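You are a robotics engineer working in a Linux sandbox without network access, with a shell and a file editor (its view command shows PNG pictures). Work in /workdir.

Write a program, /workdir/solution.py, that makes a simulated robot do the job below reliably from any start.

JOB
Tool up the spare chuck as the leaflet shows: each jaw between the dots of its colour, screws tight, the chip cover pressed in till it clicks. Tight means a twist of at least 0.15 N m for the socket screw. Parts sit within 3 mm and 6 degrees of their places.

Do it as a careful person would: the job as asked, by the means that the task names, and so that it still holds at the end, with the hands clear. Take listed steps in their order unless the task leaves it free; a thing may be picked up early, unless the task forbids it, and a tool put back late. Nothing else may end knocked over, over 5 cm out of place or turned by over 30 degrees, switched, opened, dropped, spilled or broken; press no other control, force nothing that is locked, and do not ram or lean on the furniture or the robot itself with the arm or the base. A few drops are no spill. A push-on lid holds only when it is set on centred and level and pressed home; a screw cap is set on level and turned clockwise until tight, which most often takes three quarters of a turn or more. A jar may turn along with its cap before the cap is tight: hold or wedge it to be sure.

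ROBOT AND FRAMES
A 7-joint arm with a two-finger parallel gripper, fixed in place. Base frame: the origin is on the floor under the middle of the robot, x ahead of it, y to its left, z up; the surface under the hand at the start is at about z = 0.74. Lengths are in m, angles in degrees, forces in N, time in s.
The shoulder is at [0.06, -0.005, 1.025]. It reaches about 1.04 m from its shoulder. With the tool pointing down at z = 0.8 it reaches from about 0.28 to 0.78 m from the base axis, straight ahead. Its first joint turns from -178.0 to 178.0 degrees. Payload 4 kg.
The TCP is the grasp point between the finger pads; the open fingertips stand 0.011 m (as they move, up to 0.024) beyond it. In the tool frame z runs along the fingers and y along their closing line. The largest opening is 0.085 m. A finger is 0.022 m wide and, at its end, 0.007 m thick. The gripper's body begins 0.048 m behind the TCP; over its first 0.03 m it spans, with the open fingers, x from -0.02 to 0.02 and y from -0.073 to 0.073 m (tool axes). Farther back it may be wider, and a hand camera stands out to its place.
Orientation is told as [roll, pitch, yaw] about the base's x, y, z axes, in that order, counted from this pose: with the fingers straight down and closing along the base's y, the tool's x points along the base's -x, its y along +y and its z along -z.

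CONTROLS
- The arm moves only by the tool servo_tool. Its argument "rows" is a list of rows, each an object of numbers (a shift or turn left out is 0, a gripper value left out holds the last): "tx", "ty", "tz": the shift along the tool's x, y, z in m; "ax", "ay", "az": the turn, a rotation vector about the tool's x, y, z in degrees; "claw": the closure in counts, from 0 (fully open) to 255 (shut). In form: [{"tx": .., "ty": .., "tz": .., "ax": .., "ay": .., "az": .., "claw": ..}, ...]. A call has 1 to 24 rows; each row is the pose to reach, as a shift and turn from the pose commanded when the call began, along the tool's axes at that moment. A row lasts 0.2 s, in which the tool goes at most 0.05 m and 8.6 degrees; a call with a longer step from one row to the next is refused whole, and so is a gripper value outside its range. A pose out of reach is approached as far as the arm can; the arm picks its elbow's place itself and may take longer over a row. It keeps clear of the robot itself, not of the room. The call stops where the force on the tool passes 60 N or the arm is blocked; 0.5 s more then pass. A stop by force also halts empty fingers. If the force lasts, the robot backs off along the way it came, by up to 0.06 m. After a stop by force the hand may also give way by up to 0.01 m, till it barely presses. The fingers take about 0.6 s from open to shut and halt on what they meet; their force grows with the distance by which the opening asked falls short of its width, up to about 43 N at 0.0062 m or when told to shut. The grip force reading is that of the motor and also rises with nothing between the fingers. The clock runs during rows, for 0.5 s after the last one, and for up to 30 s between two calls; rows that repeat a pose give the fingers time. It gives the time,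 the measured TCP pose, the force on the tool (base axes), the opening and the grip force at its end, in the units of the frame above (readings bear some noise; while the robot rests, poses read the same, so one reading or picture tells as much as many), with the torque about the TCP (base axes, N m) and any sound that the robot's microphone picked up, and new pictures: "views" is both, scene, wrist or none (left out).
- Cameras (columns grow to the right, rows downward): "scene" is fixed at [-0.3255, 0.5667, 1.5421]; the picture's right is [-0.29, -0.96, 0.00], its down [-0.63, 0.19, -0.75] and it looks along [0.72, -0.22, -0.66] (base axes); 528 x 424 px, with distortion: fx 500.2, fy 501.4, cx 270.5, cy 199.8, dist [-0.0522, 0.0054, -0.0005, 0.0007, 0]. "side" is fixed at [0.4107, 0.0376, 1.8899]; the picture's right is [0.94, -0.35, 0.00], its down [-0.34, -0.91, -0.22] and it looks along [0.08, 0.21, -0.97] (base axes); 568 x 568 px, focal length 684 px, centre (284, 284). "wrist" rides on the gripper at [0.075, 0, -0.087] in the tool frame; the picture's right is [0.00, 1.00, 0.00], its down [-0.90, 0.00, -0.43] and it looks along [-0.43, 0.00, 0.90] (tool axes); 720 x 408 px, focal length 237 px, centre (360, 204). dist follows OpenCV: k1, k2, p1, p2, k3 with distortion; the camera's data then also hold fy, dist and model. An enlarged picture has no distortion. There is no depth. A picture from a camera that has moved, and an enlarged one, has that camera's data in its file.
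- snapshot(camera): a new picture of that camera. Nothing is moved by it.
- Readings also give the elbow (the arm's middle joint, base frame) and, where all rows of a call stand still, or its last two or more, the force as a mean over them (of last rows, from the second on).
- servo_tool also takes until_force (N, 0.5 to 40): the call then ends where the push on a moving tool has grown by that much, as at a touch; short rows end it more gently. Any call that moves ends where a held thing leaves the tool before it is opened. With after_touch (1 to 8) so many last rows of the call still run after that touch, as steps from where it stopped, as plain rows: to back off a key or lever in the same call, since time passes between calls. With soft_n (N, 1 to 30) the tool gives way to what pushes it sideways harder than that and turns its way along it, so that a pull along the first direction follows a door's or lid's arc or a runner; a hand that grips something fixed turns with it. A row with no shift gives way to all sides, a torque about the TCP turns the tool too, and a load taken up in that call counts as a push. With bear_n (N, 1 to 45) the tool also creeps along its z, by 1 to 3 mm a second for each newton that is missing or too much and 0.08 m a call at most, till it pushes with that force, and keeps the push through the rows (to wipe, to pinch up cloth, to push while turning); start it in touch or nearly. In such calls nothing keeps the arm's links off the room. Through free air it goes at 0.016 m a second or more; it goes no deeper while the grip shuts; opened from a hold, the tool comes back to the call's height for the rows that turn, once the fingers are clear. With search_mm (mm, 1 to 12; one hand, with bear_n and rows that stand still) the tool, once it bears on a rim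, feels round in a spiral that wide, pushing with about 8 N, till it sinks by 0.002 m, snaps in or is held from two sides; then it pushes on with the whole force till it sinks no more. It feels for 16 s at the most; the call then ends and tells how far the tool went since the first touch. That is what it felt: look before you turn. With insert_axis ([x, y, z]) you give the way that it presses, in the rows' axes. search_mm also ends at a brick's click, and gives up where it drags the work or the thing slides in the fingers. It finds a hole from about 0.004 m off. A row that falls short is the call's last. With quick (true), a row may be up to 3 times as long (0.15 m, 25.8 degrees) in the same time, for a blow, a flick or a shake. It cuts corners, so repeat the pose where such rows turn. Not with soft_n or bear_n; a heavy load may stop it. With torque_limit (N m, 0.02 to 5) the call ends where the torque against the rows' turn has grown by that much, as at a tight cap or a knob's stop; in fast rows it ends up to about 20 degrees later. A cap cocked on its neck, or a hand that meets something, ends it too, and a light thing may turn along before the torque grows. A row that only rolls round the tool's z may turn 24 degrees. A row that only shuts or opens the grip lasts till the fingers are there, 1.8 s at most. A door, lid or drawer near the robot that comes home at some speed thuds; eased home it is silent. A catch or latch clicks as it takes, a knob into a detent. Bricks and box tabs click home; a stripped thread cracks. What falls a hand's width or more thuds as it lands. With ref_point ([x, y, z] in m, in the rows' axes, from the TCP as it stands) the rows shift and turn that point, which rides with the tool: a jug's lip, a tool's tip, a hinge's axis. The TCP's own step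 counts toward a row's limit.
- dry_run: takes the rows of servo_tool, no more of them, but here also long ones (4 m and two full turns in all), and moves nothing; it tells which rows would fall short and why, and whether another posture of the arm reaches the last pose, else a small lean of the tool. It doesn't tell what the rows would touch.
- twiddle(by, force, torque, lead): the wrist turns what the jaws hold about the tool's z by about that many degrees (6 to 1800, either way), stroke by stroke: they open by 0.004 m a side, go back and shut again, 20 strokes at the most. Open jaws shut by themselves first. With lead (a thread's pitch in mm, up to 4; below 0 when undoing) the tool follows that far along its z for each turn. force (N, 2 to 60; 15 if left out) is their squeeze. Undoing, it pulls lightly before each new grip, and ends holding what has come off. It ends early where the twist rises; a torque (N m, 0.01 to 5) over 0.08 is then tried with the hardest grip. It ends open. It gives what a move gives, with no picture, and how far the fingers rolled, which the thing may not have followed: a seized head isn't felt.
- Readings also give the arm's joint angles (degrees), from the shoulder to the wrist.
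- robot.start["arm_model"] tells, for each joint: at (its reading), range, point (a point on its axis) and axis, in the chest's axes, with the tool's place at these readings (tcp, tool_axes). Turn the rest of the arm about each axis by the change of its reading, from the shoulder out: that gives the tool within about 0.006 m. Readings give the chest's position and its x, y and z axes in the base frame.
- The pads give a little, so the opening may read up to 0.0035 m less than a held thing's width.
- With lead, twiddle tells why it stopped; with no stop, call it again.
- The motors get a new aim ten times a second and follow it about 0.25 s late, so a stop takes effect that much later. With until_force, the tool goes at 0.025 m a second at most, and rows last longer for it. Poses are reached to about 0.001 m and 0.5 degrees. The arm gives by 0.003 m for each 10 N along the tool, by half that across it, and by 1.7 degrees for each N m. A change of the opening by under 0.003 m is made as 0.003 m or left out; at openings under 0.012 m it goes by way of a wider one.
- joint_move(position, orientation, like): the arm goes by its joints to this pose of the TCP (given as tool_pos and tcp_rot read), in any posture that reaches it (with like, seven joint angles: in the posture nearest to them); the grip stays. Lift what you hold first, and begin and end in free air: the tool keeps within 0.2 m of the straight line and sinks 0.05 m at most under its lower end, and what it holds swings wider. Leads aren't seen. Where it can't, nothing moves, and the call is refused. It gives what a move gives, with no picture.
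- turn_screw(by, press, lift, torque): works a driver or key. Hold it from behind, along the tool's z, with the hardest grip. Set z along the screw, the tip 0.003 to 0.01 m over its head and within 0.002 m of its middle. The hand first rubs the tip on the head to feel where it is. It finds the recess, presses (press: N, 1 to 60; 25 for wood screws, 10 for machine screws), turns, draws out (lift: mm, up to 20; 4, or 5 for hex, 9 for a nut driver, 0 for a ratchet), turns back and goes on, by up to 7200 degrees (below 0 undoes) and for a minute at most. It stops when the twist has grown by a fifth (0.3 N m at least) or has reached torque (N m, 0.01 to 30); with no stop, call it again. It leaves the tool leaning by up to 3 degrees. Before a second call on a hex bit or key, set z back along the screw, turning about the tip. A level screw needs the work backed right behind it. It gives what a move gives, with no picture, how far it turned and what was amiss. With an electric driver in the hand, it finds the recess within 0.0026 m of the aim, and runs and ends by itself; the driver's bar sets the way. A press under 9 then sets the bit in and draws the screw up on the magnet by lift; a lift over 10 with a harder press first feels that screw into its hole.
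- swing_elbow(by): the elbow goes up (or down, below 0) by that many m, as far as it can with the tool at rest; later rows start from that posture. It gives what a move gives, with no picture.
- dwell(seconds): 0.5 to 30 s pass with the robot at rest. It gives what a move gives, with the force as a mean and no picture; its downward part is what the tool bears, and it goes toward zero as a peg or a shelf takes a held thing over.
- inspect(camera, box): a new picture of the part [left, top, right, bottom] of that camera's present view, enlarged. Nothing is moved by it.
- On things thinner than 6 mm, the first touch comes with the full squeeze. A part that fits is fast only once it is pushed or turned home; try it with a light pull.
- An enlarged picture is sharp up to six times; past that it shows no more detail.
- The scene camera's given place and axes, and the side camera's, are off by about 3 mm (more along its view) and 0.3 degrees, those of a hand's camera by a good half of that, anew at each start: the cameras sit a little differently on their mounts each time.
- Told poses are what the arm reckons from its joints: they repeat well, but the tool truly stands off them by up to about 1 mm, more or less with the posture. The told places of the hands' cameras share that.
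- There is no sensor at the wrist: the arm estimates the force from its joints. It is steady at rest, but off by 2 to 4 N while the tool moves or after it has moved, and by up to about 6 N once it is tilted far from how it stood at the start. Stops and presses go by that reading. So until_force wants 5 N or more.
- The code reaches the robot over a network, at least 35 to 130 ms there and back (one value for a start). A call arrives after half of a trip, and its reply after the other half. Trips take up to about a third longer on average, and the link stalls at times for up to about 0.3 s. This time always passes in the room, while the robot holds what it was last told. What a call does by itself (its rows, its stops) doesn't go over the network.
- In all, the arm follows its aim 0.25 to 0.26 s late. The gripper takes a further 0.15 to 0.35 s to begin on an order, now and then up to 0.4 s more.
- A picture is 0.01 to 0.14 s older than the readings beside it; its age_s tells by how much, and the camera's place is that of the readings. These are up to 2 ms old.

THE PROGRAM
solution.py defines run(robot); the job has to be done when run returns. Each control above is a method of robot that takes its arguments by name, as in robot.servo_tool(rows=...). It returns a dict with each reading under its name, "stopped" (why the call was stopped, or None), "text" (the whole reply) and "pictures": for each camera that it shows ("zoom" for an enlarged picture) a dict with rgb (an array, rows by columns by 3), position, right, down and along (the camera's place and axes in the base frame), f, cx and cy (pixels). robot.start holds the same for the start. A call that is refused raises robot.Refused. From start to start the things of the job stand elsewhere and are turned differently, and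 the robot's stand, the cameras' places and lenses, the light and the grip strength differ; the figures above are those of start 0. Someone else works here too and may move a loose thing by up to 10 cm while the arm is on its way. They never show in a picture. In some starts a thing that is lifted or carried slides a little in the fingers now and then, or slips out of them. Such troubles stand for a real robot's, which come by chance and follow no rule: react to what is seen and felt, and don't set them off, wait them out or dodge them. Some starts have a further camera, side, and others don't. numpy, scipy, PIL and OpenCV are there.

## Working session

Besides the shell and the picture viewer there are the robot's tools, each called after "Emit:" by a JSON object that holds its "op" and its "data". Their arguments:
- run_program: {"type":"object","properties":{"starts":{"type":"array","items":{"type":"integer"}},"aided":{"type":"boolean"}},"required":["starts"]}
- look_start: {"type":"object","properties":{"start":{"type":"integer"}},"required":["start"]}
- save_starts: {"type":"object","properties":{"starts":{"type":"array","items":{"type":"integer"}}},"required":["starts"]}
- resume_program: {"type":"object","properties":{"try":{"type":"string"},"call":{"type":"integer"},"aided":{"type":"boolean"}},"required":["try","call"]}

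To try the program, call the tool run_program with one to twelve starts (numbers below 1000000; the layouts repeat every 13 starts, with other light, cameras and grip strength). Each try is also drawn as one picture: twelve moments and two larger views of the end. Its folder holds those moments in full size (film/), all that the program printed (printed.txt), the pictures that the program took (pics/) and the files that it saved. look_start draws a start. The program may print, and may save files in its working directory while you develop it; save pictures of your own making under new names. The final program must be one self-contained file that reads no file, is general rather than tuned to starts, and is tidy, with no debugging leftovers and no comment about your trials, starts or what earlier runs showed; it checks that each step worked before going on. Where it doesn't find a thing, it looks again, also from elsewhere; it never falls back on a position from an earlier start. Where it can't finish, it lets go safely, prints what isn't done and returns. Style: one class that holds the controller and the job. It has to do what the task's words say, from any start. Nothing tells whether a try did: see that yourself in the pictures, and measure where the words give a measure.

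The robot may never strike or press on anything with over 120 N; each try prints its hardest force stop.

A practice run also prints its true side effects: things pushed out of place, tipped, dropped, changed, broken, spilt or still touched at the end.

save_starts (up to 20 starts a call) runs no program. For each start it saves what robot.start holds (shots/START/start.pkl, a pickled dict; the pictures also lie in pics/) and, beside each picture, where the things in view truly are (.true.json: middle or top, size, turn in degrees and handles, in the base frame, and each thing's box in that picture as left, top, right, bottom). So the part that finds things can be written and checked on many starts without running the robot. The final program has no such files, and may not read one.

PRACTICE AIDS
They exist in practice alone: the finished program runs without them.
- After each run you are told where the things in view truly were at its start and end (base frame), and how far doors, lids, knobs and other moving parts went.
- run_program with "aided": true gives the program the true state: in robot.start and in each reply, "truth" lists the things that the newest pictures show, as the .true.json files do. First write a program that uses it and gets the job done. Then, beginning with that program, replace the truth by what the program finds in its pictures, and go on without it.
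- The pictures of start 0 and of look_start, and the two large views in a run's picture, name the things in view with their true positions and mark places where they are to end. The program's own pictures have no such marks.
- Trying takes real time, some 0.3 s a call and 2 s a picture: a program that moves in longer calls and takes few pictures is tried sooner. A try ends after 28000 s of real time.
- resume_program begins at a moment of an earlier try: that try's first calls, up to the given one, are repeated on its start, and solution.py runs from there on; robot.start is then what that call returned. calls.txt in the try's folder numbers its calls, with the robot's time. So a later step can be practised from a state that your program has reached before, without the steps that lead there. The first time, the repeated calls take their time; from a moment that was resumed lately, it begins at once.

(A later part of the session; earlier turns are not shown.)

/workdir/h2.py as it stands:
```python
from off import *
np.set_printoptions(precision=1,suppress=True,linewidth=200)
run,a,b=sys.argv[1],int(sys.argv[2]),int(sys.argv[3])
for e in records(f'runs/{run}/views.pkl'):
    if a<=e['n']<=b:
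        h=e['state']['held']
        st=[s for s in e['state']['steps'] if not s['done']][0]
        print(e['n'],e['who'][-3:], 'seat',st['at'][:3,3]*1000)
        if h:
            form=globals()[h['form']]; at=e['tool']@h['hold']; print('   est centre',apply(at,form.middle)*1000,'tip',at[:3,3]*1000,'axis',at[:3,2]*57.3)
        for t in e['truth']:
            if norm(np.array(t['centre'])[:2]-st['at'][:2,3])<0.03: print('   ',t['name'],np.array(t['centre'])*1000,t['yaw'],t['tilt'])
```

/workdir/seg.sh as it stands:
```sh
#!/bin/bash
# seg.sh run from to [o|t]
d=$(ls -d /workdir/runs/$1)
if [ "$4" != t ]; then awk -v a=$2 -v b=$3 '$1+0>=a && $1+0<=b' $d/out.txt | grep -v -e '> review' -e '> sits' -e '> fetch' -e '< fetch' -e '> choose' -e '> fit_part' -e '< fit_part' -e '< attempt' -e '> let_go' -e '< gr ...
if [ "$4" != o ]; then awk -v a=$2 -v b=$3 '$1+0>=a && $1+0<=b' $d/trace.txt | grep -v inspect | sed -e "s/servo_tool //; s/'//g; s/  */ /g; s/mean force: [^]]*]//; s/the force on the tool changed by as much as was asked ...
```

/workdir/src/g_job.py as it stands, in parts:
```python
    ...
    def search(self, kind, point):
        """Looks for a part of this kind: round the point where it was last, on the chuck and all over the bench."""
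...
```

```bash
cd /workdir && W=200 ./seg.sh 020_start203 202 275 | grep -v -e "fit measure_hold" -e "cpu 0.0$" | head -90; python3 h2.py 020_start203 210 225; python3 h2.py 020_start203 326 330 | tail -8
```

```text
 202 308.5 > shows jaw (blue) [view]
 202 308.5 fit shows JAW share 0.61 mm [-0.28 -0.56 -0. ] deg [ 0. 0. -0.13]
 202 308.5 colour 0.99
 202 308.5 < shows True cpu 0.1
 202 308.5 < sits True cpu 0.1
 202 308.5 > do screw (red)
 202 308.5 < choose plan(screw@[ 0.5718 -0.4538 0.7613]/l0/s1.41 cost 9 tilt 0 open 0.026 tool <[ 0.5718 -0.4538 0.7918] [-180. 0. 75.]>) cpu 1.0
 204 312.3 < review [screw@[ 0.5721 -0.4534 0.7613]/l0/s1.46, stop post@[ 0.4828 -0.4391 0.7643]/l0/s1.36, screw@[ 0.5713 -0.5052 0.7613]/l0/s1.28] cpu 0.3
 206 314.9 < review [screw@[ 0.5721 -0.4534 0.7613]/l0/s1.39, stop post@[ 0.4826 -0.4393 0.7643]/l0/s1.23] cpu 0.3
 208 317.7 < review [screw@[ 0.5126 -0.352 0.7444]/l83/s1.34, screw@[ 0.5722 -0.4532 0.7613]/l0/s1.32, screw@[ 0.5714 -0.5053 0.7613]/l0/s1.31] cpu 0.4
 208 317.7 > grip plan(screw@[ 0.5722 -0.4532 0.7613]/l0/s1.32 cost 5 tilt 0 open 0.026 tool <[ 0.5722 -0.4532 0.7918] [180. 0. -15.1]>)
 211 322.2 fit grip SCREW share 0.49 mm [0.26 0.12 0. ] deg [ 0. 0. -0.01]
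 211 322.2 colour 0.99
 214 327.0 > insert <[ 0.726 -0.2001 0.8183] [ 0. 0. 14.9]>
 218 332.9 fit measure_seat CHUCK share 0.50 mm [-0.06 0.2 0.06] deg [ 0. 0. -0.03]
 226 342.5 > shows screw (red) [view]
 226 342.5 fit shows SCREW share 0.57 mm [-0.17 0.28 0. ] deg [ 0. 0. -0.03]
 226 342.5 colour 1.00
 226 342.5 < sits True cpu 0.1
 226 342.5 > tighten screw (red)
 242 442.6 > head_stands view
 248 456.4 > head_stands view
 254 470.9 > head_stands view
 260 485.8 > head_stands view
 266 500.8 > head_stands view
 272 515.9 > head_stands view
203 {rows: 10} t 312.3 [ 0.5726 -0.4542 0.8706] [ -0.1 0.2 -104.9] F [0.4, 0.9, -1.0] Tz 0.0 op 0.0268 g 0.1  q [-44 63 -11 34 10 84 114]
205 {rows: 6} t 314.9 [ 0.5723 -0.4534 0.872 ] [ 0.3 0. -135.1] F [1.5, 1.3, -0.8] Tz -0.05 op 0.0268 g 0.0  q [-43 62 -6 36 5 82 85]
207 {rows: 8} t 317.7 [ 0.5722 -0.4533 0.8717] [ -0.3 -0.1 -179.8] F [0.6, -1.4, 0.0] Tz 0.07 op 0.0268 g 0.0  q [-41 62 1 34 -1 84 42]
209 {rows: 3} t 320.0 [ 0.5724 -0.4535 0.8568] [ 0.1 0. 165. ] F [1.4, 0.0, -0.2] Tz 0.11 op 0.0268 g 0.0 q [-41 63 4 37 -3 80 28]
210 {rows: 8, until_force: 12} t 322.2 [ 0.5722 -0.4529 0.8213] [ 0.1 0. 165. ] F [-0.2, 0.6, 2.9] Tz 0.2 op 0.0268 g 0.1 q [-41 64 3 40 -3 76 28]
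212 {rows: 7, until_force: 12} t 324.4 [ 0.5724 -0.4524 0.7919] [ 0. 0. 164.5] F [0.6, -0.7, 1.3] Tz 0.07 op 0.0268 g 0.0 q [-40 66 4 42 -3 72 27]
213 {rows: 1} t 325.6 [ 0.5725 -0.4535 0.7919] [ 0.1 0. 164.5] F [0.1, -0.4, 0.8] Tz 0.05 op 0.0124 g 34.9  q [-40 66 4 42 -3 73 27]
214 {rows: 4} t 327.0 [ 0.5725 -0.4529 0.8269] [ 0. 0. 164.5] F [2.2, -0.9, -1.8] Tz -0.06 op 0.0124 g 35.0 q [-40 64 4 40 -3 77 27]
215 {rows: 21} t 332.1 [ 0.7255 -0.1998 0.9021] [ 0. -0.1 179.7] F [2.6, -0.3, -0.1] Tz 0.02 op 0.0124 g 35.4 q [-16 65 2 24 -2 92 17]
216 {rows: 1} t 332.9 [ 0.7255 -0.1998 0.9025] [ 0. 0. 179.7] F [2.4, -0.3, 0.5] Tz 0.04 op 0.0124 g 35.2  q [-16 65 2 24 -2 92 17]
219 {rows: 2} t 334.3 [ 0.7264 -0.198 0.8921] [ 0. -0.1 179.8] F [0.7, -1.4, -2.0] Tz 0.1 op 0.0124 g 34.6 q [-16 65 2 26 -2 90 17]
220 {rows: 2} t 335.3 [ 0.7265 -0.1991 0.8896] [ 0. -0.1 179.7] F [-0.6, -0.3, -0.9] Tz 0.08 op 0.0124 g 34.9 q [-16 65 2 26 -2 90 17]
221 {rows: 2} t 336.4 [ 0.7257 -0.2005 0.8874] [ 0. -0.1 179.7] F [1.2, -0.6, -0.3] Tz -0.04 op 0.0124 g 34.9 q [-16 65 2 26 -2 89 17]
222 {rows: 7, until_force: 8} t 338.4 [ 0.726 -0.1999 0.8658] [ 0. -0.1 179.7] F [1.2, 0.3, 0.6] Tz 0.0 op 0.0124 g 34.5 q [-16 65 2 29 -2 86 17]
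223 {rows: 1} t 339.4 [ 0.726 -0.1997 0.8653] [ 0. -0.1 179.8] F [1.7, 0.9, 0.4] Tz -0.04 op 0.0187 g 0.0  q [-16 65 2 29 -2 85 17]
224 {rows: 4} t 340.8 [ 0.7259 -0.1998 0.9055] [ 0. -0.1 179.8] F [1.0, 0.6, -2.6] Tz -0.09 op 0.0187 g 0.1 q [-16 65 2 23 -2 92 17]
225 {rows: 3} t 342.5 [ 0.7154 -0.2002 0.9349] [ -0.3 0.2 -179.8] F [2.1, -0.1, -1.5] Tz -0.22 op 0.0851 g 0.0  q [-17 62 2 24 -2 94 18]
227 {rows: 4} t 344.6 [ 0.7307 -0.2003 0.8916] [ 0.2 -0.3 179.7] F [-0.1, 0.0, -0.2] Tz 0.09 op 0.0212 g 0.0  q [-16 67 2 21 -2 92 17]
228 {rows: 2} t 345.5 [ 0.7312 -0.1979 0.8837] [ 0.1 0.2 179.7] F [-0.5, -0.2, -0.8] Tz 0.07 op 0.0212 g 0.0 q [-16 66 2 25 -2 89 17]
229 {rows: 2} t 346.5 [ 0.7309 -0.1997 0.8806] [ 0.1 0.3 179.7] F [1.6, 0.0, -0.2] Tz 0.04 op 0.0212 g 0.1 q [-16 66 2 25 -2 89 17]
230 {rows: 2} t 347.5 [ 0.7311 -0.1994 0.8781] [ 0.1 0.2 179.7] F [0.6, -0.5, 1.3] Tz 0.09 op 0.0212 g 0.1 q [-16 66 2 26 -2 88 17]
231 {rows: 5, until_force: 12} t 349.1 [ 0.7307 -0.1993 0.8617] [ 0.1 0.2 179.7] F [-0.1, -0.1, 0.7] Tz 0.03 op 0.0212 g 0.1 q [-16 66 2 28 -2 86 17]
232 {rows: 23, quick: True} t 356.9 [ 0.73 -0.2021 0.8623] [ -0.2 0.2 153.7] F [1.5, 0.4, 1.2] Tz 0.01 op 0.0128 g 34.9 q [-13 66 20 28 -19 87 -4]
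233 {rows: 24, quick: True} t 365.4 [ 0.73 -0.2021 0.8623] [ -0.3 0.3 153.7] F [3.8, -1.4, -0.3] Tz 0.05 op 0.0128 g 35.1 q [-13 66 20 29 -19 86 -4]
234 {rows: 24, quick: True} t 373.6 [ 0.7302 -0.2022 0.8623] [ -0.3 0.4 153.8] F [2.0, 0.0, -1.3] Tz 0.01 op 0.0128 g 34.5 q [-13 66 20 29 -19 86 -4]
235 {rows: 24, quick: True} t 382.6 [ 0.7297 -0.2019 0.8622] [ -0.2 0.2 153.9] F [0.5, -0.7, -0.3] Tz 0.09 op 0.0124 g 34.8 q [-13 66 20 28 -18 86 -4]
236 {rows: 24, quick: True} t 391.1 [ 0.7302 -0.2023 0.8623] [ -0.4 0.4 153.5] F [4.2, -0.2, 0.9] Tz -0.04 op 0.0128 g 34.6 q [-13 66 20 29 -19 86 -4]
237 {rows: 24, quick: True} t 399.9 [ 0.73 -0.2021 0.8622] [ -0.1 0.2 153.7] F [0.0, -0.3, 1.2] Tz 0.05 op 0.0128 g 34.8 q [-12 66 21 28 -19 87 -4]
238 {rows: 24, quick: True} t 408.4 [ 0.7298 -0.2019 0.8622] [ 0. 0.2 153.7] F [1.5, 0.2, 0.8] Tz 0.05 op 0.0131 g 35.3 q [-12 66 20 28 -19 87 -4]
239 {rows: 24, quick: True} t 417.1 [ 0.7295 -0.2018 0.8622] [ -0.2 0.1 153.8] F [-0.1, 0.3, 1.2] Tz 0.02 op 0.0128 g 35.1 q [-13 66 20 28 -18 86 -4]
240 {rows: 24, quick: True} t 425.4 [ 0.73 -0.2022 0.8624] [ -0.4 0.3 153.7] F [0.7, 0.2, 1.6] Tz -0.14 op 0.0128 g 35.2 q [-13 66 20 29 -19 86 -4]
241 {rows: 24, quick: True} t 434.1 [ 0.7299 -0.2021 0.8624] [ -0.4 0.2 153.9] F [1.5, -0.2, 1.6] Tz 0.0 op 0.0128 g 34.7 q [-13 66 20 28 -19 87 -4]
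242 {rows: 24, quick: True} t 442.6 [ 0.7301 -0.2023 0.8623] [ -0.3 0.3 153.5] F [0.8, 0.1, -0.5] Tz -0.17 op 0.0128 g 34.9 q [-13 66 20 29 -19 86 -4]
243 {rows: 5, quick: True} t 445.2 [ 0.7296 -0.198 0.8623] [ 0. 0.2 -154.2] F [2.4, -1.5, -0.6] Tz 0.11 op 0.0128 g 34.4 q [-20 67 -17 28 15 86 38]
244 {rows: 1, quick: True} t 446.0 [ 0.7301 -0.1989 0.8624] [ -0.1 0.3 -167.1] F [0.8, -1.4, 2.7] Tz 0.04 op 0.0128 g 34.6 q [-18 66 -7 28 6 86 28]
245 {rows: 1, quick: True} t 446.8 [ 0.7302 -0.2 0.8622] [ -0.2 0.3 179.7] F [0.3, -0.3, -0.6] Tz -0.09 op 0.0128 g 34.6 q [-16 66 3 28 -3 86 17]
246 {rows: 1, quick: True} t 447.6 [ 0.7302 -0.2012 0.8623] [ -0.2 0.2 167. ] F [1.6, -1.3, 0.8] Tz -0.05 op 0.0128 g 34.8 q [-14 66 12 28 -12 86 7]
247 {rows: 1, quick: True} t 448.4 [ 0.7299 -0.202 0.8622] [ -0.2 0.2 153.8] F [0.5, -1.9, 0.4] Tz -0.04 op 0.0128 g 34.5 q [-12 66 23 29 -21 87 -3]
248 {rows: 24, quick: True} t 456.4 [ 0.7305 -0.2026 0.8623] [ -0.4 0.3 154. ] F [4.0, -1.6, -1.7] Tz 0.11 op 0.0128 g 34.9 q [-12 66 23 29 -21 86 -3]
249 {rows: 5, quick: True} t 459.0 [ 0.7305 -0.198 0.8622] [ 0.2 0.2 -154.1] F [1.9, -2.4, 1.7] Tz -0.02 op 0.0131 g 34.7 q [-20 67 -15 28 14 86 38]
250 {rows: 1, quick: True} t 459.8 [ 0.7303 -0.1991 0.8623] [ 0. 0.2 -167.2] F [1.6, -1.3, 0.2] Tz 0.13 op 0.0128 g 35.2 q [-18 66 -5 28 5 86 28]
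251 {rows: 1, quick: True} t 460.6 [ 0.7307 -0.2002 0.8624] [ 0. 0.2 -179.8] F [2.4, -0.6, -0.7] Tz 0.31 op 0.0128 g 34.9 q [-16 66 5 28 -4 86 18]
252 {rows: 1, quick: True} t 461.4 [ 0.7308 -0.2013 0.8623] [ 0. 0.2 167. ] F [0.8, -2.5, -0.3] Tz 0.01 op 0.0131 g 35.4 q [-14 66 15 28 -13 86 8]
253 {rows: 1, quick: True} t 462.2 [ 0.7303 -0.2025 0.8624] [ -0.1 0.3 154.1] F [3.4, -0.7, 0.2] Tz 0.05 op 0.0128 g 34.5 q [-12 67 24 28 -22 87 -3]
254 {rows: 24, quick: True} t 470.9 [ 0.7318 -0.2031 0.8623] [ -0.3 0.5 153.8] F [4.5, -1.6, -0.7] Tz -0.04 op 0.0128 g 34.2 q [-12 66 24 29 -23 87 -3]
255 {rows: 5, quick: True} t 473.8 [ 0.7304 -0.1976 0.8622] [ 0.2 0.1 -154.2] F [2.4, -2.2, -0.5] Tz 0.16 op 0.0128 g 35.0 q [-19 66 -12 28 12 86 39]
256 {rows: 1, quick: True} t 474.8 [ 0.7305 -0.1991 0.8625] [ 0.1 0.4 -167. ] F [0.8, -0.5, 0.9] Tz 0.03 op 0.0131 g 34.7 q [-17 66 -3 29 3 85 29]
257 {rows: 1, quick: True} t 475.7 [ 0.7309 -0.2 0.8623] [ 0. 0.3 -179.8] F [0.4, -0.8, 0.6] Tz 0.22 op 0.0128 g 34.7 q [-15 66 7 28 -6 86 19]
258 {rows: 1, quick: True} t 476.5 [ 0.7311 -0.2013 0.8624] [ 0. 0.2 167. ] F [1.8, 0.0, 1.3] Tz -0.04 op 0.0131 g 34.2 q [-13 66 16 28 -15 86 8]
259 {rows: 1, quick: True} t 477.3 [ 0.7306 -0.2024 0.8624] [ 0. 0.3 153.9] F [3.9, -0.5, -0.4] Tz 0.06 op 0.0128 g 34.9 q [-11 67 27 28 -24 87 -2]
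260 {rows: 24, quick: True} t 485.8 [ 0.7315 -0.2028 0.8624] [ -0.2 0.4 153.6] F [3.2, 0.2, 2.4] Tz 0.0 op 0.0128 g 34.7 q [-11 67 27 28 -24 87 -3]
261 {rows: 5, quick: True} t 488.3 [ 0.7301 -0.1979 0.8622] [ 0.1 0.1 -154.2] F [2.5, -0.1, -0.2] Tz 0.06 op 0.0128 g 35.0 q [-19 66 -11 28 10 86 40]
262 {rows: 1, quick: True} t 489.1 [ 0.7307 -0.199 0.8624] [ -0.1 0.2 -166.9] F [0.3, -1.0, -1.1] Tz 0.03 op 0.0131 g 35.0 q [-17 66 -1 28 1 86 30]
263 {rows: 1, quick: True} t 489.9 [ 0.7316 -0.2 0.8623] [ -0.1 0.4 -179.8] F [3.4, -1.9, -1.5] Tz 0.13 op 0.0128 g 34.9 q [-15 66 9 28 -8 86 19]
264 {rows: 1, quick: True} t 490.7 [ 0.7314 -0.2012 0.8624] [ 0. 0.4 167. ] F [4.5, -1.3, 0.1] Tz 0.17 op 0.0131 g 34.5 q [-13 66 18 28 -17 86 8]
265 {rows: 1, quick: True} t 491.5 [ 0.731 -0.2026 0.8622] [ -0.1 0.4 153.7] F [5.0, -3.3, -0.7] Tz 0.02 op 0.0128 g 35.4 q [-11 67 29 29 -26 87 -2]
266 {rows: 24, quick: True} t 500.8 [ 0.7312 -0.2028 0.8623] [ -0.3 0.5 153.6] F [4.5, -2.1, -0.4] Tz 0.14 op 0.0128 g 34.5 q [-11 67 29 29 -27 87 -2]
267 {rows: 5, quick: True} t 503.1 [ 0.7303 -0.198 0.8622] [ -0.1 0.1 -154.1] F [2.4, 0.6, -1.7] Tz 0.09 op 0.0128 g 34.2 q [-18 67 -9 27 8 86 40]
268 {rows: 1, quick: True} t 504.0 [ 0.7306 -0.1991 0.8623] [ -0.1 0.2 -166.8] F [1.3, -0.5, 0.2] Tz 0.12 op 0.0131 g 35.1 q [-16 66 1 28 -1 86 30]
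269 {rows: 1, quick: True} t 504.8 [ 0.7308 -0.2001 0.8622] [ -0.3 0.4 -179.9] F [1.7, -1.0, 0.5] Tz 0.08 op 0.0128 g 34.9 q [-14 66 11 28 -11 86 20]
270 {rows: 1, quick: True} t 505.7 [ 0.7311 -0.2014 0.8623] [ -0.1 0.5 167.2] F [4.2, -1.0, 0.4] Tz 0.26 op 0.0131 g 34.7 q [-12 66 21 29 -20 86 10]
271 {rows: 1, quick: True} t 506.5 [ 0.7313 -0.2025 0.8624] [ -0.1 0.6 153.7] F [3.9, -3.1, -0.7] Tz -0.01 op 0.0128 g 34.8 q [-10 67 31 29 -28 87 -1]
272 {rows: 24, quick: True} t 515.9 [ 0.7314 -0.2026 0.8624] [ -0.2 0.4 153.5] F [3.3, 0.4, -1.7] Tz 0.07 op 0.0128 g 34.4 q [-10 67 31 29 -29 88 -2]
273 {rows: 5, quick: True} t 518.4 [ 0.7306 -0.1979 0.8624] [ 0.1 0.1 -154. ] F [2.5, 0.0, 0.0] Tz 0.07 op 0.0128 g 34.9 q [-18 66 -6 28 6 86 41]
211 ['fetch', 'grip', 'look'] seat [ 726.  -200.1  818.3]
    top jaw [ 713. -200.  838.] 0.0 0
    jaw key [ 700. -200.  821.] 0.0 0
217 ['insert', 'measure_hold', 'look'] seat [ 726.  -200.1  818.3]
   est centre [ 725.4 -199.8  871.9] tip [ 725.4 -199.8  855.4] axis [ 0.   0.  57.3]
    top jaw [ 713. -200.  838.] 0.0 0
    jaw key [ 700. -200.  821.] 0.0 0
    socket screw [ 725. -200.  873.] -76.0 0
218 ['insert', 'measure_seat', 'look'] seat [ 726.  -200.1  818.3]
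   est centre [ 725.4 -199.8  871.8] tip [ 725.4 -199.8  855.3] axis [ 0.1  0.1 57.3]
    top jaw [ 713. -200.  838.] 0.0 0
    jaw key [ 700. -200.  821.] 0.0 0
    socket screw [ 725. -200.  873.] -76.0 0
329 ['audit', 'circle_chuck', 'look'] seat [ 726.  -200.1  818.3]
    top jaw [ 713. -200.  838.] 0.0 0
    jaw key [ 700. -200.  821.] 0.0 0
    socket screw [ 726. -200.  829.] 156.0 0
```

```bash
cd /workdir && cat > tw2.py <<'EOF'
import sys,glob,re
for d in sorted(glob.glob(f'/workdir/runs/{sys.argv[1]}*')):
    T={int(l.split()[0]):l for l in open(d+'/trace.txt')}
    op=lambda n: float(re.search(r' op ([\d.]+)',T[n]).group(1))*1000
    line=''
    for l in open(d+'/out.txt'):
        if '> tighten' in l:
            if line: print(line[:420])
            n=int(l.split()[0]); line=d[-8:]+' %d g%s:'%(n,re.search(r' g ([\d.]+)',T[n+8]).group(1))
        if '> head_stands' in l:
            n=int(l.split()[0]); line+=' ['+' '.join('%d'%(op(k)*10-100) for k in range(n+1,n+6))+']'
        if '> takes_twist' in l: n0=int(l.split()[0])
        if '< takes_twist' in l:
            n=int(l.split()[0]); line+=' '+''.join('S' if 'STOP' in T[k] else '-' for k in range(n0+1,n+1) if 'torque_limit' in T[k])
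    print(line[:420])
EOF
python3 tw2.py 020
```

```text
start200 202 g32.5: [16 16 12 12 12] [23 33 33 23 16] -SS
start200 264 g32.7: [16 16 16 12 12] [16 20 27 33 27] SS
start200 322 g32.8: [27 27 27 27 27] [27 33 27 16 23] SS
start201 194 g25.3: [28 28 28 16 16] [32 32 24 16 20] --SS
start201 256 g25.0: [32 32 32 32 32] [28 16 20 28 32] SS
start201 314 g24.8: [28 28 28 28 28] [20 20 28 32 28] SS
start202 226 g43.4: [32 32 32 32 32] [32 27 32 27 27] SS
start202 282 g42.2: [27 27 27 27 27] [27 32 27 27 32] SS
start202 357 g42.4: [27 27 27 27 27] [19 19 27 32 27] SS
start203 226 g34.5: [28 28 28 28 28] [31 28 28 31 28] [28 31 28 31 28] [28 31 28 31 28] [28 31 28 31 28] [28 31 28 31 28] [28 31 28 28 28] [28 31 28 28 31] [28 31 28 28 31] [28 31 28 28 31] [28 28 28 28 31] [28 28 28 28 31] [28 28 28 28 31] [28 28 28 28 31]
start203 999 g35.2: [31 28 31 28 31] [31 28 31 28 31] [31 28 24 24 31] SS
start203 1061 g35.1: [28 28 28 28 28] [31 28 31 28 28] [31 28 28 31 28] [28 31 28 31 28] [28 31 28 31 28] [28 31 28 31 28] [28 31 28 31 28] [28 31 28 31 28] [28 31 28 31 28] [28 31 28 31 28] [28 31 28 31 28] [28 31 28 31 28] [28 31 28 28 28] [28 31 28 28 28]
start204 195 g30.8: [12 12 12 12 16] [32 28 16 24 32] -SS
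start204 256 g30.8: [28 28 28 28 28] [28 32 28 16 24] SS
start204 316 g30.4: [32 32 32 32 32] [16 16 16 24 32] -S-S
start205 232 g39.6: [15 15 15 12 12] [32 27 15 25 27] SS
start205 289 g39.4: [15 15 15 15 15] [32 27 15 20 27] -SS
start205 380 g39.2: [12 12 12 12 12] [15 25 32 32 25] SS
start206 212 g30.6: [28 28 28 28 28] [24 16 16 28 32] SS
start206 271 g30.4: [28 16 16 16 16] [28 32 24 12 24] SS
start206 330 g31.0: [32 32 32 32 32] [24 28 32 28 16] ---SS
start207 224 g24.6: [33 33 33 33 33] [25 33 33 25 17] -SS
start207 283 g25.0: [33 33 33 33 33] [29 29 33 29 33] [29 29 33 29 33] [29 29 33 29 33] [22 29 33 29 17] SS
start207 376 g25.1: [29 29 29 29 29] [33 29 17 25 33] --SS
start208 213 g34.7: [28 28 28 28 28] [28 33 28 28 33] SS
start208 272 g34.2: [33 33 33 33 33] [28 28 33 28 33] SS
start208 348 g34.8: [28 28 28 28 28] [33 28 28 33 28] S-S
start209 225 g41.9: [28 28 28 28 24] [28 32 28 28 32] [32 28 20 20 28] SS
start209 287 g42.0: [28 28 28 28 28] [32 20 28 32 28] SS
start209 346 g41.9: [32 32 32 32 32] [24 28 32 28 20] SS
start210 302 g34.7: [17 17 12 12 12] [25 17 29 33 29] SS
start210 359 g34.6: [29 29 29 29 25] [25 29 33 25 17] S-S
start210 419 g34.9: [29 29 29 29 29] [29 33 25 17 25] SS
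start211 192 g25.6: [16 16 16 16 16] [27 31 27 16 23] SS
start211 250 g25.5: [12 12 12 12 12] [31 27 16 23 31] S-S
start211 342 g25.9: [16 16 16 16 16] [23 27 31 23 12] ---S-- S-S
```

```bash
cd /workdir && wc -l src/*.py && cat src/f_hands.py
```

```text
  203 src/a_geometry.py
  104 src/b_kinds.py
  371 src/c_vision.py
  245 src/d_motion.py
  162 src/e_plan.py
  273 src/f_hands.py
  147 src/g_job.py
  174 src/z_dev.py
 1679 total

    # ------------------------------------------------------------ picking up

    def choose(self, step):
        """The grasp for the handiest loose part for a step; looks first for one that has gone missing."""
        if step.kind in self.missing or not self.stock(step.kind):
            self.search(step.kind, self.missing.pop(step.kind, None))
        parts = sorted(self.stock(step.kind), key=lambda part: -part.score)[:4]
        if plan := self.best_plan(parts, step.at):
            return plan
        if parts:
            self.miss(parts[0], middle(parts[0]))
            raise RuntimeError("it cannot be taken as it lies")
        step.failures += 2
        raise RuntimeError("it was not found")

    def fetch(self, step):
        """Looks closely at a part, grips it and lifts it. Returns the pose to which it is to be brought."""
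        plan = self.choose(step)
        for _ in range(4):
            part, point = plan.part, middle(plan.part)
            self.go(plan.tool @ pose((0, 0, -0.08)), plan.opening)
            if part.astray:
                return self.grip(plan)
            seen = [other for other in self.review([self.look(point, 0.055)]) if other.kind == step.kind]
            if all(norm(middle(other) - point) > 0.02 for other in seen):
                self.failed.append(plan.tool)
                self.miss(part, point)
                seen = []
            plan = self.best_plan(seen, step.at, point)
            if plan is None:
                plan = self.choose(step)
                continue
            move = inv(self.tool) @ plan.tool
            if norm(middle(plan.part) - point) < 0.02 and norm(move[:2, 3]) < 0.02 and norm(turn_of(move)) < 25:
                return self.grip(plan)
        raise RuntimeError("it could not be seen well enough to take it")

    def grip(self, plan):
        """Comes down on a part, with a last look on the way, shuts the fingers on it and lifts it."""
        part, above = plan.part, plan.tool @ pose((0, 0, -0.065))
        hold = inv(plan.tool) @ part.at
        self.follow([above], opening=plan.opening)
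        self.follow([plan.tool @ pose((0, 0, -0.03))], 0.005, until_force=12)
        view = self.look(middle(part), part.form.radius + 0.012)
        blockers = self.obstacles(but=part)
        at, share = self.fit([view], part.form, part.at, (1, 1, 0, 0, 0, 2), blockers=blockers)
        if share < 0.15 or self.colour_share([view], part, at, blockers) < 0.3:
            self.back_out(plan, above, "it is no longer where it was")
        self.follow([at @ inv(hold)], 0.005, until_force=12)
        if self.tool[2, 3] - (at @ inv(hold))[2, 3] > 0.003:
            self.back_out(plan, above, "the fingers do not get round it")
        self.ease()
        if not -0.0045 < self.set_fingers(0) - plan.width < 0.0025:
            self.back_out(plan, above, "the fingers did not get hold of it")
        part.hold = shifted(hold, (inv(self.tool) @ at - hold)[:3, 3] * (1, 0, 1))
        part.at, part.width, part.spot = at, plan.width, plan.spot
        self.held = part
        self.loose = [other for other in self.loose if other is not part]
        self.follow([shifted(self.tool, 0.035 * UP)], 0.012)
        self.check_hold()
        return plan.place

    def back_out(self, plan, above, reason):
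        """Gives a pick up."""
        self.set_fingers(plan.opening)
        self.follow([above])
        self.failed.append(plan.tool)
        self.miss(plan.part, middle(plan.part))
        raise RuntimeError(reason)

    def check_hold(self):
        """Raises if the held part has left the fingers, and notes where to look for it."""
        if self.held is not None and self.reply["opening"] < self.held.width - 0.0055:
            self.miss(self.held, self.tool[:3, 3])
            self.held = None
            raise RuntimeError("it slipped out of the fingers")

    # ------------------------------------------------------------ putting in

    def measure_hold(self):
        """Sees how the held part really sits in the fingers: as it was taken, or slid down in them."""
        part, blockers = self.held, self.obstacles(loose=False)
        at = self.tool @ part.hold
        view = self.look(apply(at, part.form.middle), 0.7 * part.form.radius + 0.016)
        x, _, z = -(UP + at[:3, :3] @ part.at[2, :3]) @ self.tool[:3, :3]  # the mean of down then and now
        axes, fits = self.tool @ pose(apply(part.hold, part.spot), pitch=heading((z, x))), []
        for slide, doubt in ((0, 0), (0.0025, 0.04), (0.005, 0.06)):
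            shift = slide * axes[:3, 2]
            slid, share = self.fit([view], part.form, shifted(at, shift), (0.45, 0.3, 0.9, 0.5, 1.5, 0.5),
                                   shifted(axes, shift), blockers)
            fits.append((slid, share - doubt))
        at, share = max(fits, key=lambda fit: fit[1])
        if share > 0.2:
            part.hold = inv(self.tool) @ at

    def measure_seat(self, place):
        """A seat in the chuck or the holder as the camera sees it from here, which takes the arm's errors out."""
        part = self.held
        form, at, slack = CHUCK, self.chuck, (0.7, 0.7, 0.2, 0, 0, 0.2)
        if not self.on_chuck(place):
            form, at, slack = HOLDER, next(at for form, at in self.fixtures if form is HOLDER), (2, 2, 0, 0, 0, 1)
        view = self.look(place[:3, 3] + 0.01 * UP, 0.06)
        blockers = [(other.form, other.at) for other in self.fitted()] + [(part.form, self.tool @ part.hold)]
        seen, share = self.fit([view], form, at, slack, pose(place[:3, 3]), blockers)
        return seen @ inv(at) @ place if share > 0.2 else place

    def aim(self, place):
        """The tool pose at which the held part is let go at a place; a round part keeps its turn."""
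        part = self.held
        if KINDS[part.kind].same is ANY_YAW:
            place = place @ pose(yaw=turn_of(inv(place) @ self.tool @ part.hold)[2])
        return shifted(place @ inv(part.hold), UP * self.release_room(part, place, part.hold, part.width)[1])

    def is_down(self, place, drop):
        """Whether the held part has come down to where it may be let go."""
        part = self.held
        self.check_hold()
        if (self.tool @ part.hold - place)[2, 3] > drop + 0.003:
            self.measure_hold()
        slack = 0.004 if part.form is COVER else 0.003
        return (self.tool @ part.hold - place)[2, 3] < max(drop + slack, KINDS[part.kind].drop * MM)

    def lower(self, place, drop):
        """Lowers the held part till it is down or catches; true if it is down."""
        self.ease()
        self.follow([shifted(self.tool, ((place - self.tool @ self.held.hold)[2, 3] + drop) * UP)], 0.004, until_force=8)
        return self.is_down(place, drop)

    def insert(self, place):
        """Brings the held part over its seat and slides it in, feeling for the hole if it catches."""
        part = self.held
        stroke = KINDS[part.kind].stroke * MM
        self.go(shifted(place @ inv(part.hold), (stroke + 0.018) * UP))
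        self.measure_hold()
        place = self.measure_seat(place)
        goal = self.aim(place)
        drop = (goal @ part.hold - place)[2, 3]
        above, tip = shifted(goal, (stroke - drop + 0.003) * UP), part.hold[:3, 3].copy()
        self.align(above, tip)
        if self.lower(place, drop) or self.lower(place, drop):
            return
        if lean(self.tool) < 20:
            for _ in range(2):
                self.ease()
                self.bear(10, search_mm=4)
                if self.is_down(place, drop):
                    return
        else:  # the arm's own search goes by a force reading that is poor with the hand tilted
            for radius, turn in product((1.2, 2.4), (0, 180, 60, 240, 120, 300)):
                self.follow([shifted(self.tool, (above - self.tool)[2, 3] * UP)])
                self.align(shifted(above, radius * MM * along(turn + 25 * radius)), tip)
                if self.lower(place, drop):
                    return
        raise RuntimeError("it does not go in")

    def set_down(self, place):
        """Puts the held part on the bench or into the holder, to take it anew."""
        if self.held.form is SCREW and self.holder_hole(place[:3, 3], 2 * MM) is not None:
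            self.insert(place)
        else:
            self.go(shifted(place @ inv(self.held.hold), 0.025 * UP))
            self.measure_hold()
            goal = self.aim(place)
            self.follow([shifted(goal, 0.008 * UP)])
            self.follow([shifted(self.tool, (goal - self.tool)[2, 3] * UP)], 0.003, until_force=6)
            self.check_hold()
        part = self.let_go()
        part.at, part.astray = place, self.on_chuck(place)
        self.loose.append(part)

    def press_home(self):
        """Presses the held cover down until it clicks."""
        for force in (30, 36, 42):
            heard = self.bear(force, 15)["text"]
            if "snap" in heard or "click" in heard:
                return
        raise RuntimeError("it did not click")

    def let_go(self):
        """Opens the fingers a little and lifts them off the part, which is returned."""
        part, self.held = self.held, None
        self.ease()
        self.set_fingers(part.width + 0.005)
        self.follow([shifted(self.tool, 0.04 * UP)], 0.015)
        return part

    def fit_part(self, step):
        """Takes a part of the step's kind, puts it into its seat and sees that it sits."""
        for _ in range(4):
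            place = self.fetch(step)
            if self.on_chuck(place):
                break
            self.set_down(place)
        else:
            raise RuntimeError("it could not be brought into a handy position")
        self.insert(place)
        if step.form is COVER:
            self.press_home()
        self.let_go()
        if not self.sits(step):
            self.miss(step, middle(step))
            raise RuntimeError("it does not sit in its place")
        step.placed = True

    # ------------------------------------------------------------ tightening

    def work_head(self, grip, *moves, limit=None):
        """One call round a screw's head. A move is an angle to turn to, or "open" or "shut" for the fingers.

        With a limit the fingers turn slowly, and stop where the twist has grown by that much.
        """
        angles, claws = [], {}
        for move in moves:
            if move in ("open", "shut"):
                claws[len(angles)] = claw(HEAD_ROOM if move == "open" else 0)
                angles.append(grip.angle)
            else:
                angles += list(np.linspace(grip.angle, move, int(abs(move - grip.angle) / (3 if limit else 20)) + 2)[1:])
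                grip.angle = move
        poses = [grip.axis @ pose(yaw=angle) @ grip.hand for angle in angles]
        stopped = self.send(poses, claws, grip.last, **({"torque_limit": limit} if limit else {"quick": True}))["stopped"]
        grip.last = poses[-1]
        if stopped and "torque" not in stopped:
            raise RuntimeError("turning was stopped: " + stopped)
        if stopped:
            grip.last, grip.angle = self.tool, turn_of(inv(grip.axis) @ self.tool @ inv(grip.hand))[2]
        return self.reply

    def head_stands(self, grip):
        """Makes a stroke in short turns, and tells whether the head stood still and pried the fingers apart."""
        widths = [self.work_head(grip, "open", SWING, "shut")["opening"]]
        widths += [self.work_head(grip, angle)["opening"] for angle in np.linspace(SWING, -SWING, 5)[1:]]
        return max(widths - np.minimum.accumulate(widths)) > 0.4 * MM

    def takes_twist(self, grip):
        """Makes slow strokes until two of them have met more twist than a tight screw needs; false if they don't."""
        met = 0
        for _ in range(6):
            self.work_head(grip, "open", SWING, "shut")
            met += bool(self.work_head(grip, -SWING, limit=1.25 * TIGHT)["stopped"])
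            if met == 2:
                return True
        return False

    def tighten(self, screw):
        """Runs a screw down with the fingers, in short strokes beside the jaw's step, until it is tight."""
        axis = screw.station @ pose((0.066, 0, 0.0293 + fingertip(0.013)))
        hands = [pose((0.0045, 0, 0), yaw=yaw) @ TOOL_DOWN for yaw in (0, 180)]
        hand = min(hands, key=lambda hand: abs(self.joints(axis @ hand)[0][0, 6]))
        self.go(shifted(axis @ hand, 0.03 * UP), HEAD_ROOM + 0.002)
        self.align(shifted(axis @ hand, 0.016 * UP), inv(hand)[:3, 3])
        self.follow([shifted(self.tool, UP * (axis - self.tool)[2, 3])], 0.004, until_force=12)
        if (self.tool - axis)[2, 3] > 0.002:
            raise RuntimeError("the fingers do not get round the screw's head")
        grip, strokes = Record(axis=axis, hand=hand, angle=0, last=axis @ hand), ["open", SWING, "shut", -SWING] * 3
        while screw.strokes < 33 or not self.head_stands(grip):
            if screw.strokes > 70:
                screw.strokes = 33
                raise RuntimeError("the screw turns without getting tight")
            self.work_head(grip, *strokes)
            screw.strokes += 3
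        screw.at = screw.station @ pose((0.066, 0, 0.003))
        for _ in range(3):
            self.work_head(grip, *strokes)
            if self.takes_twist(grip):
                break
        else:
            raise RuntimeError("the screw does not take the twist")
        self.work_head(grip, "open", 0)
        self.follow([shifted(self.tool, 0.035 * UP)], 0.015)
        if not self.sits(screw):
            raise RuntimeError("the screw's head does not lie on the jaw")
```

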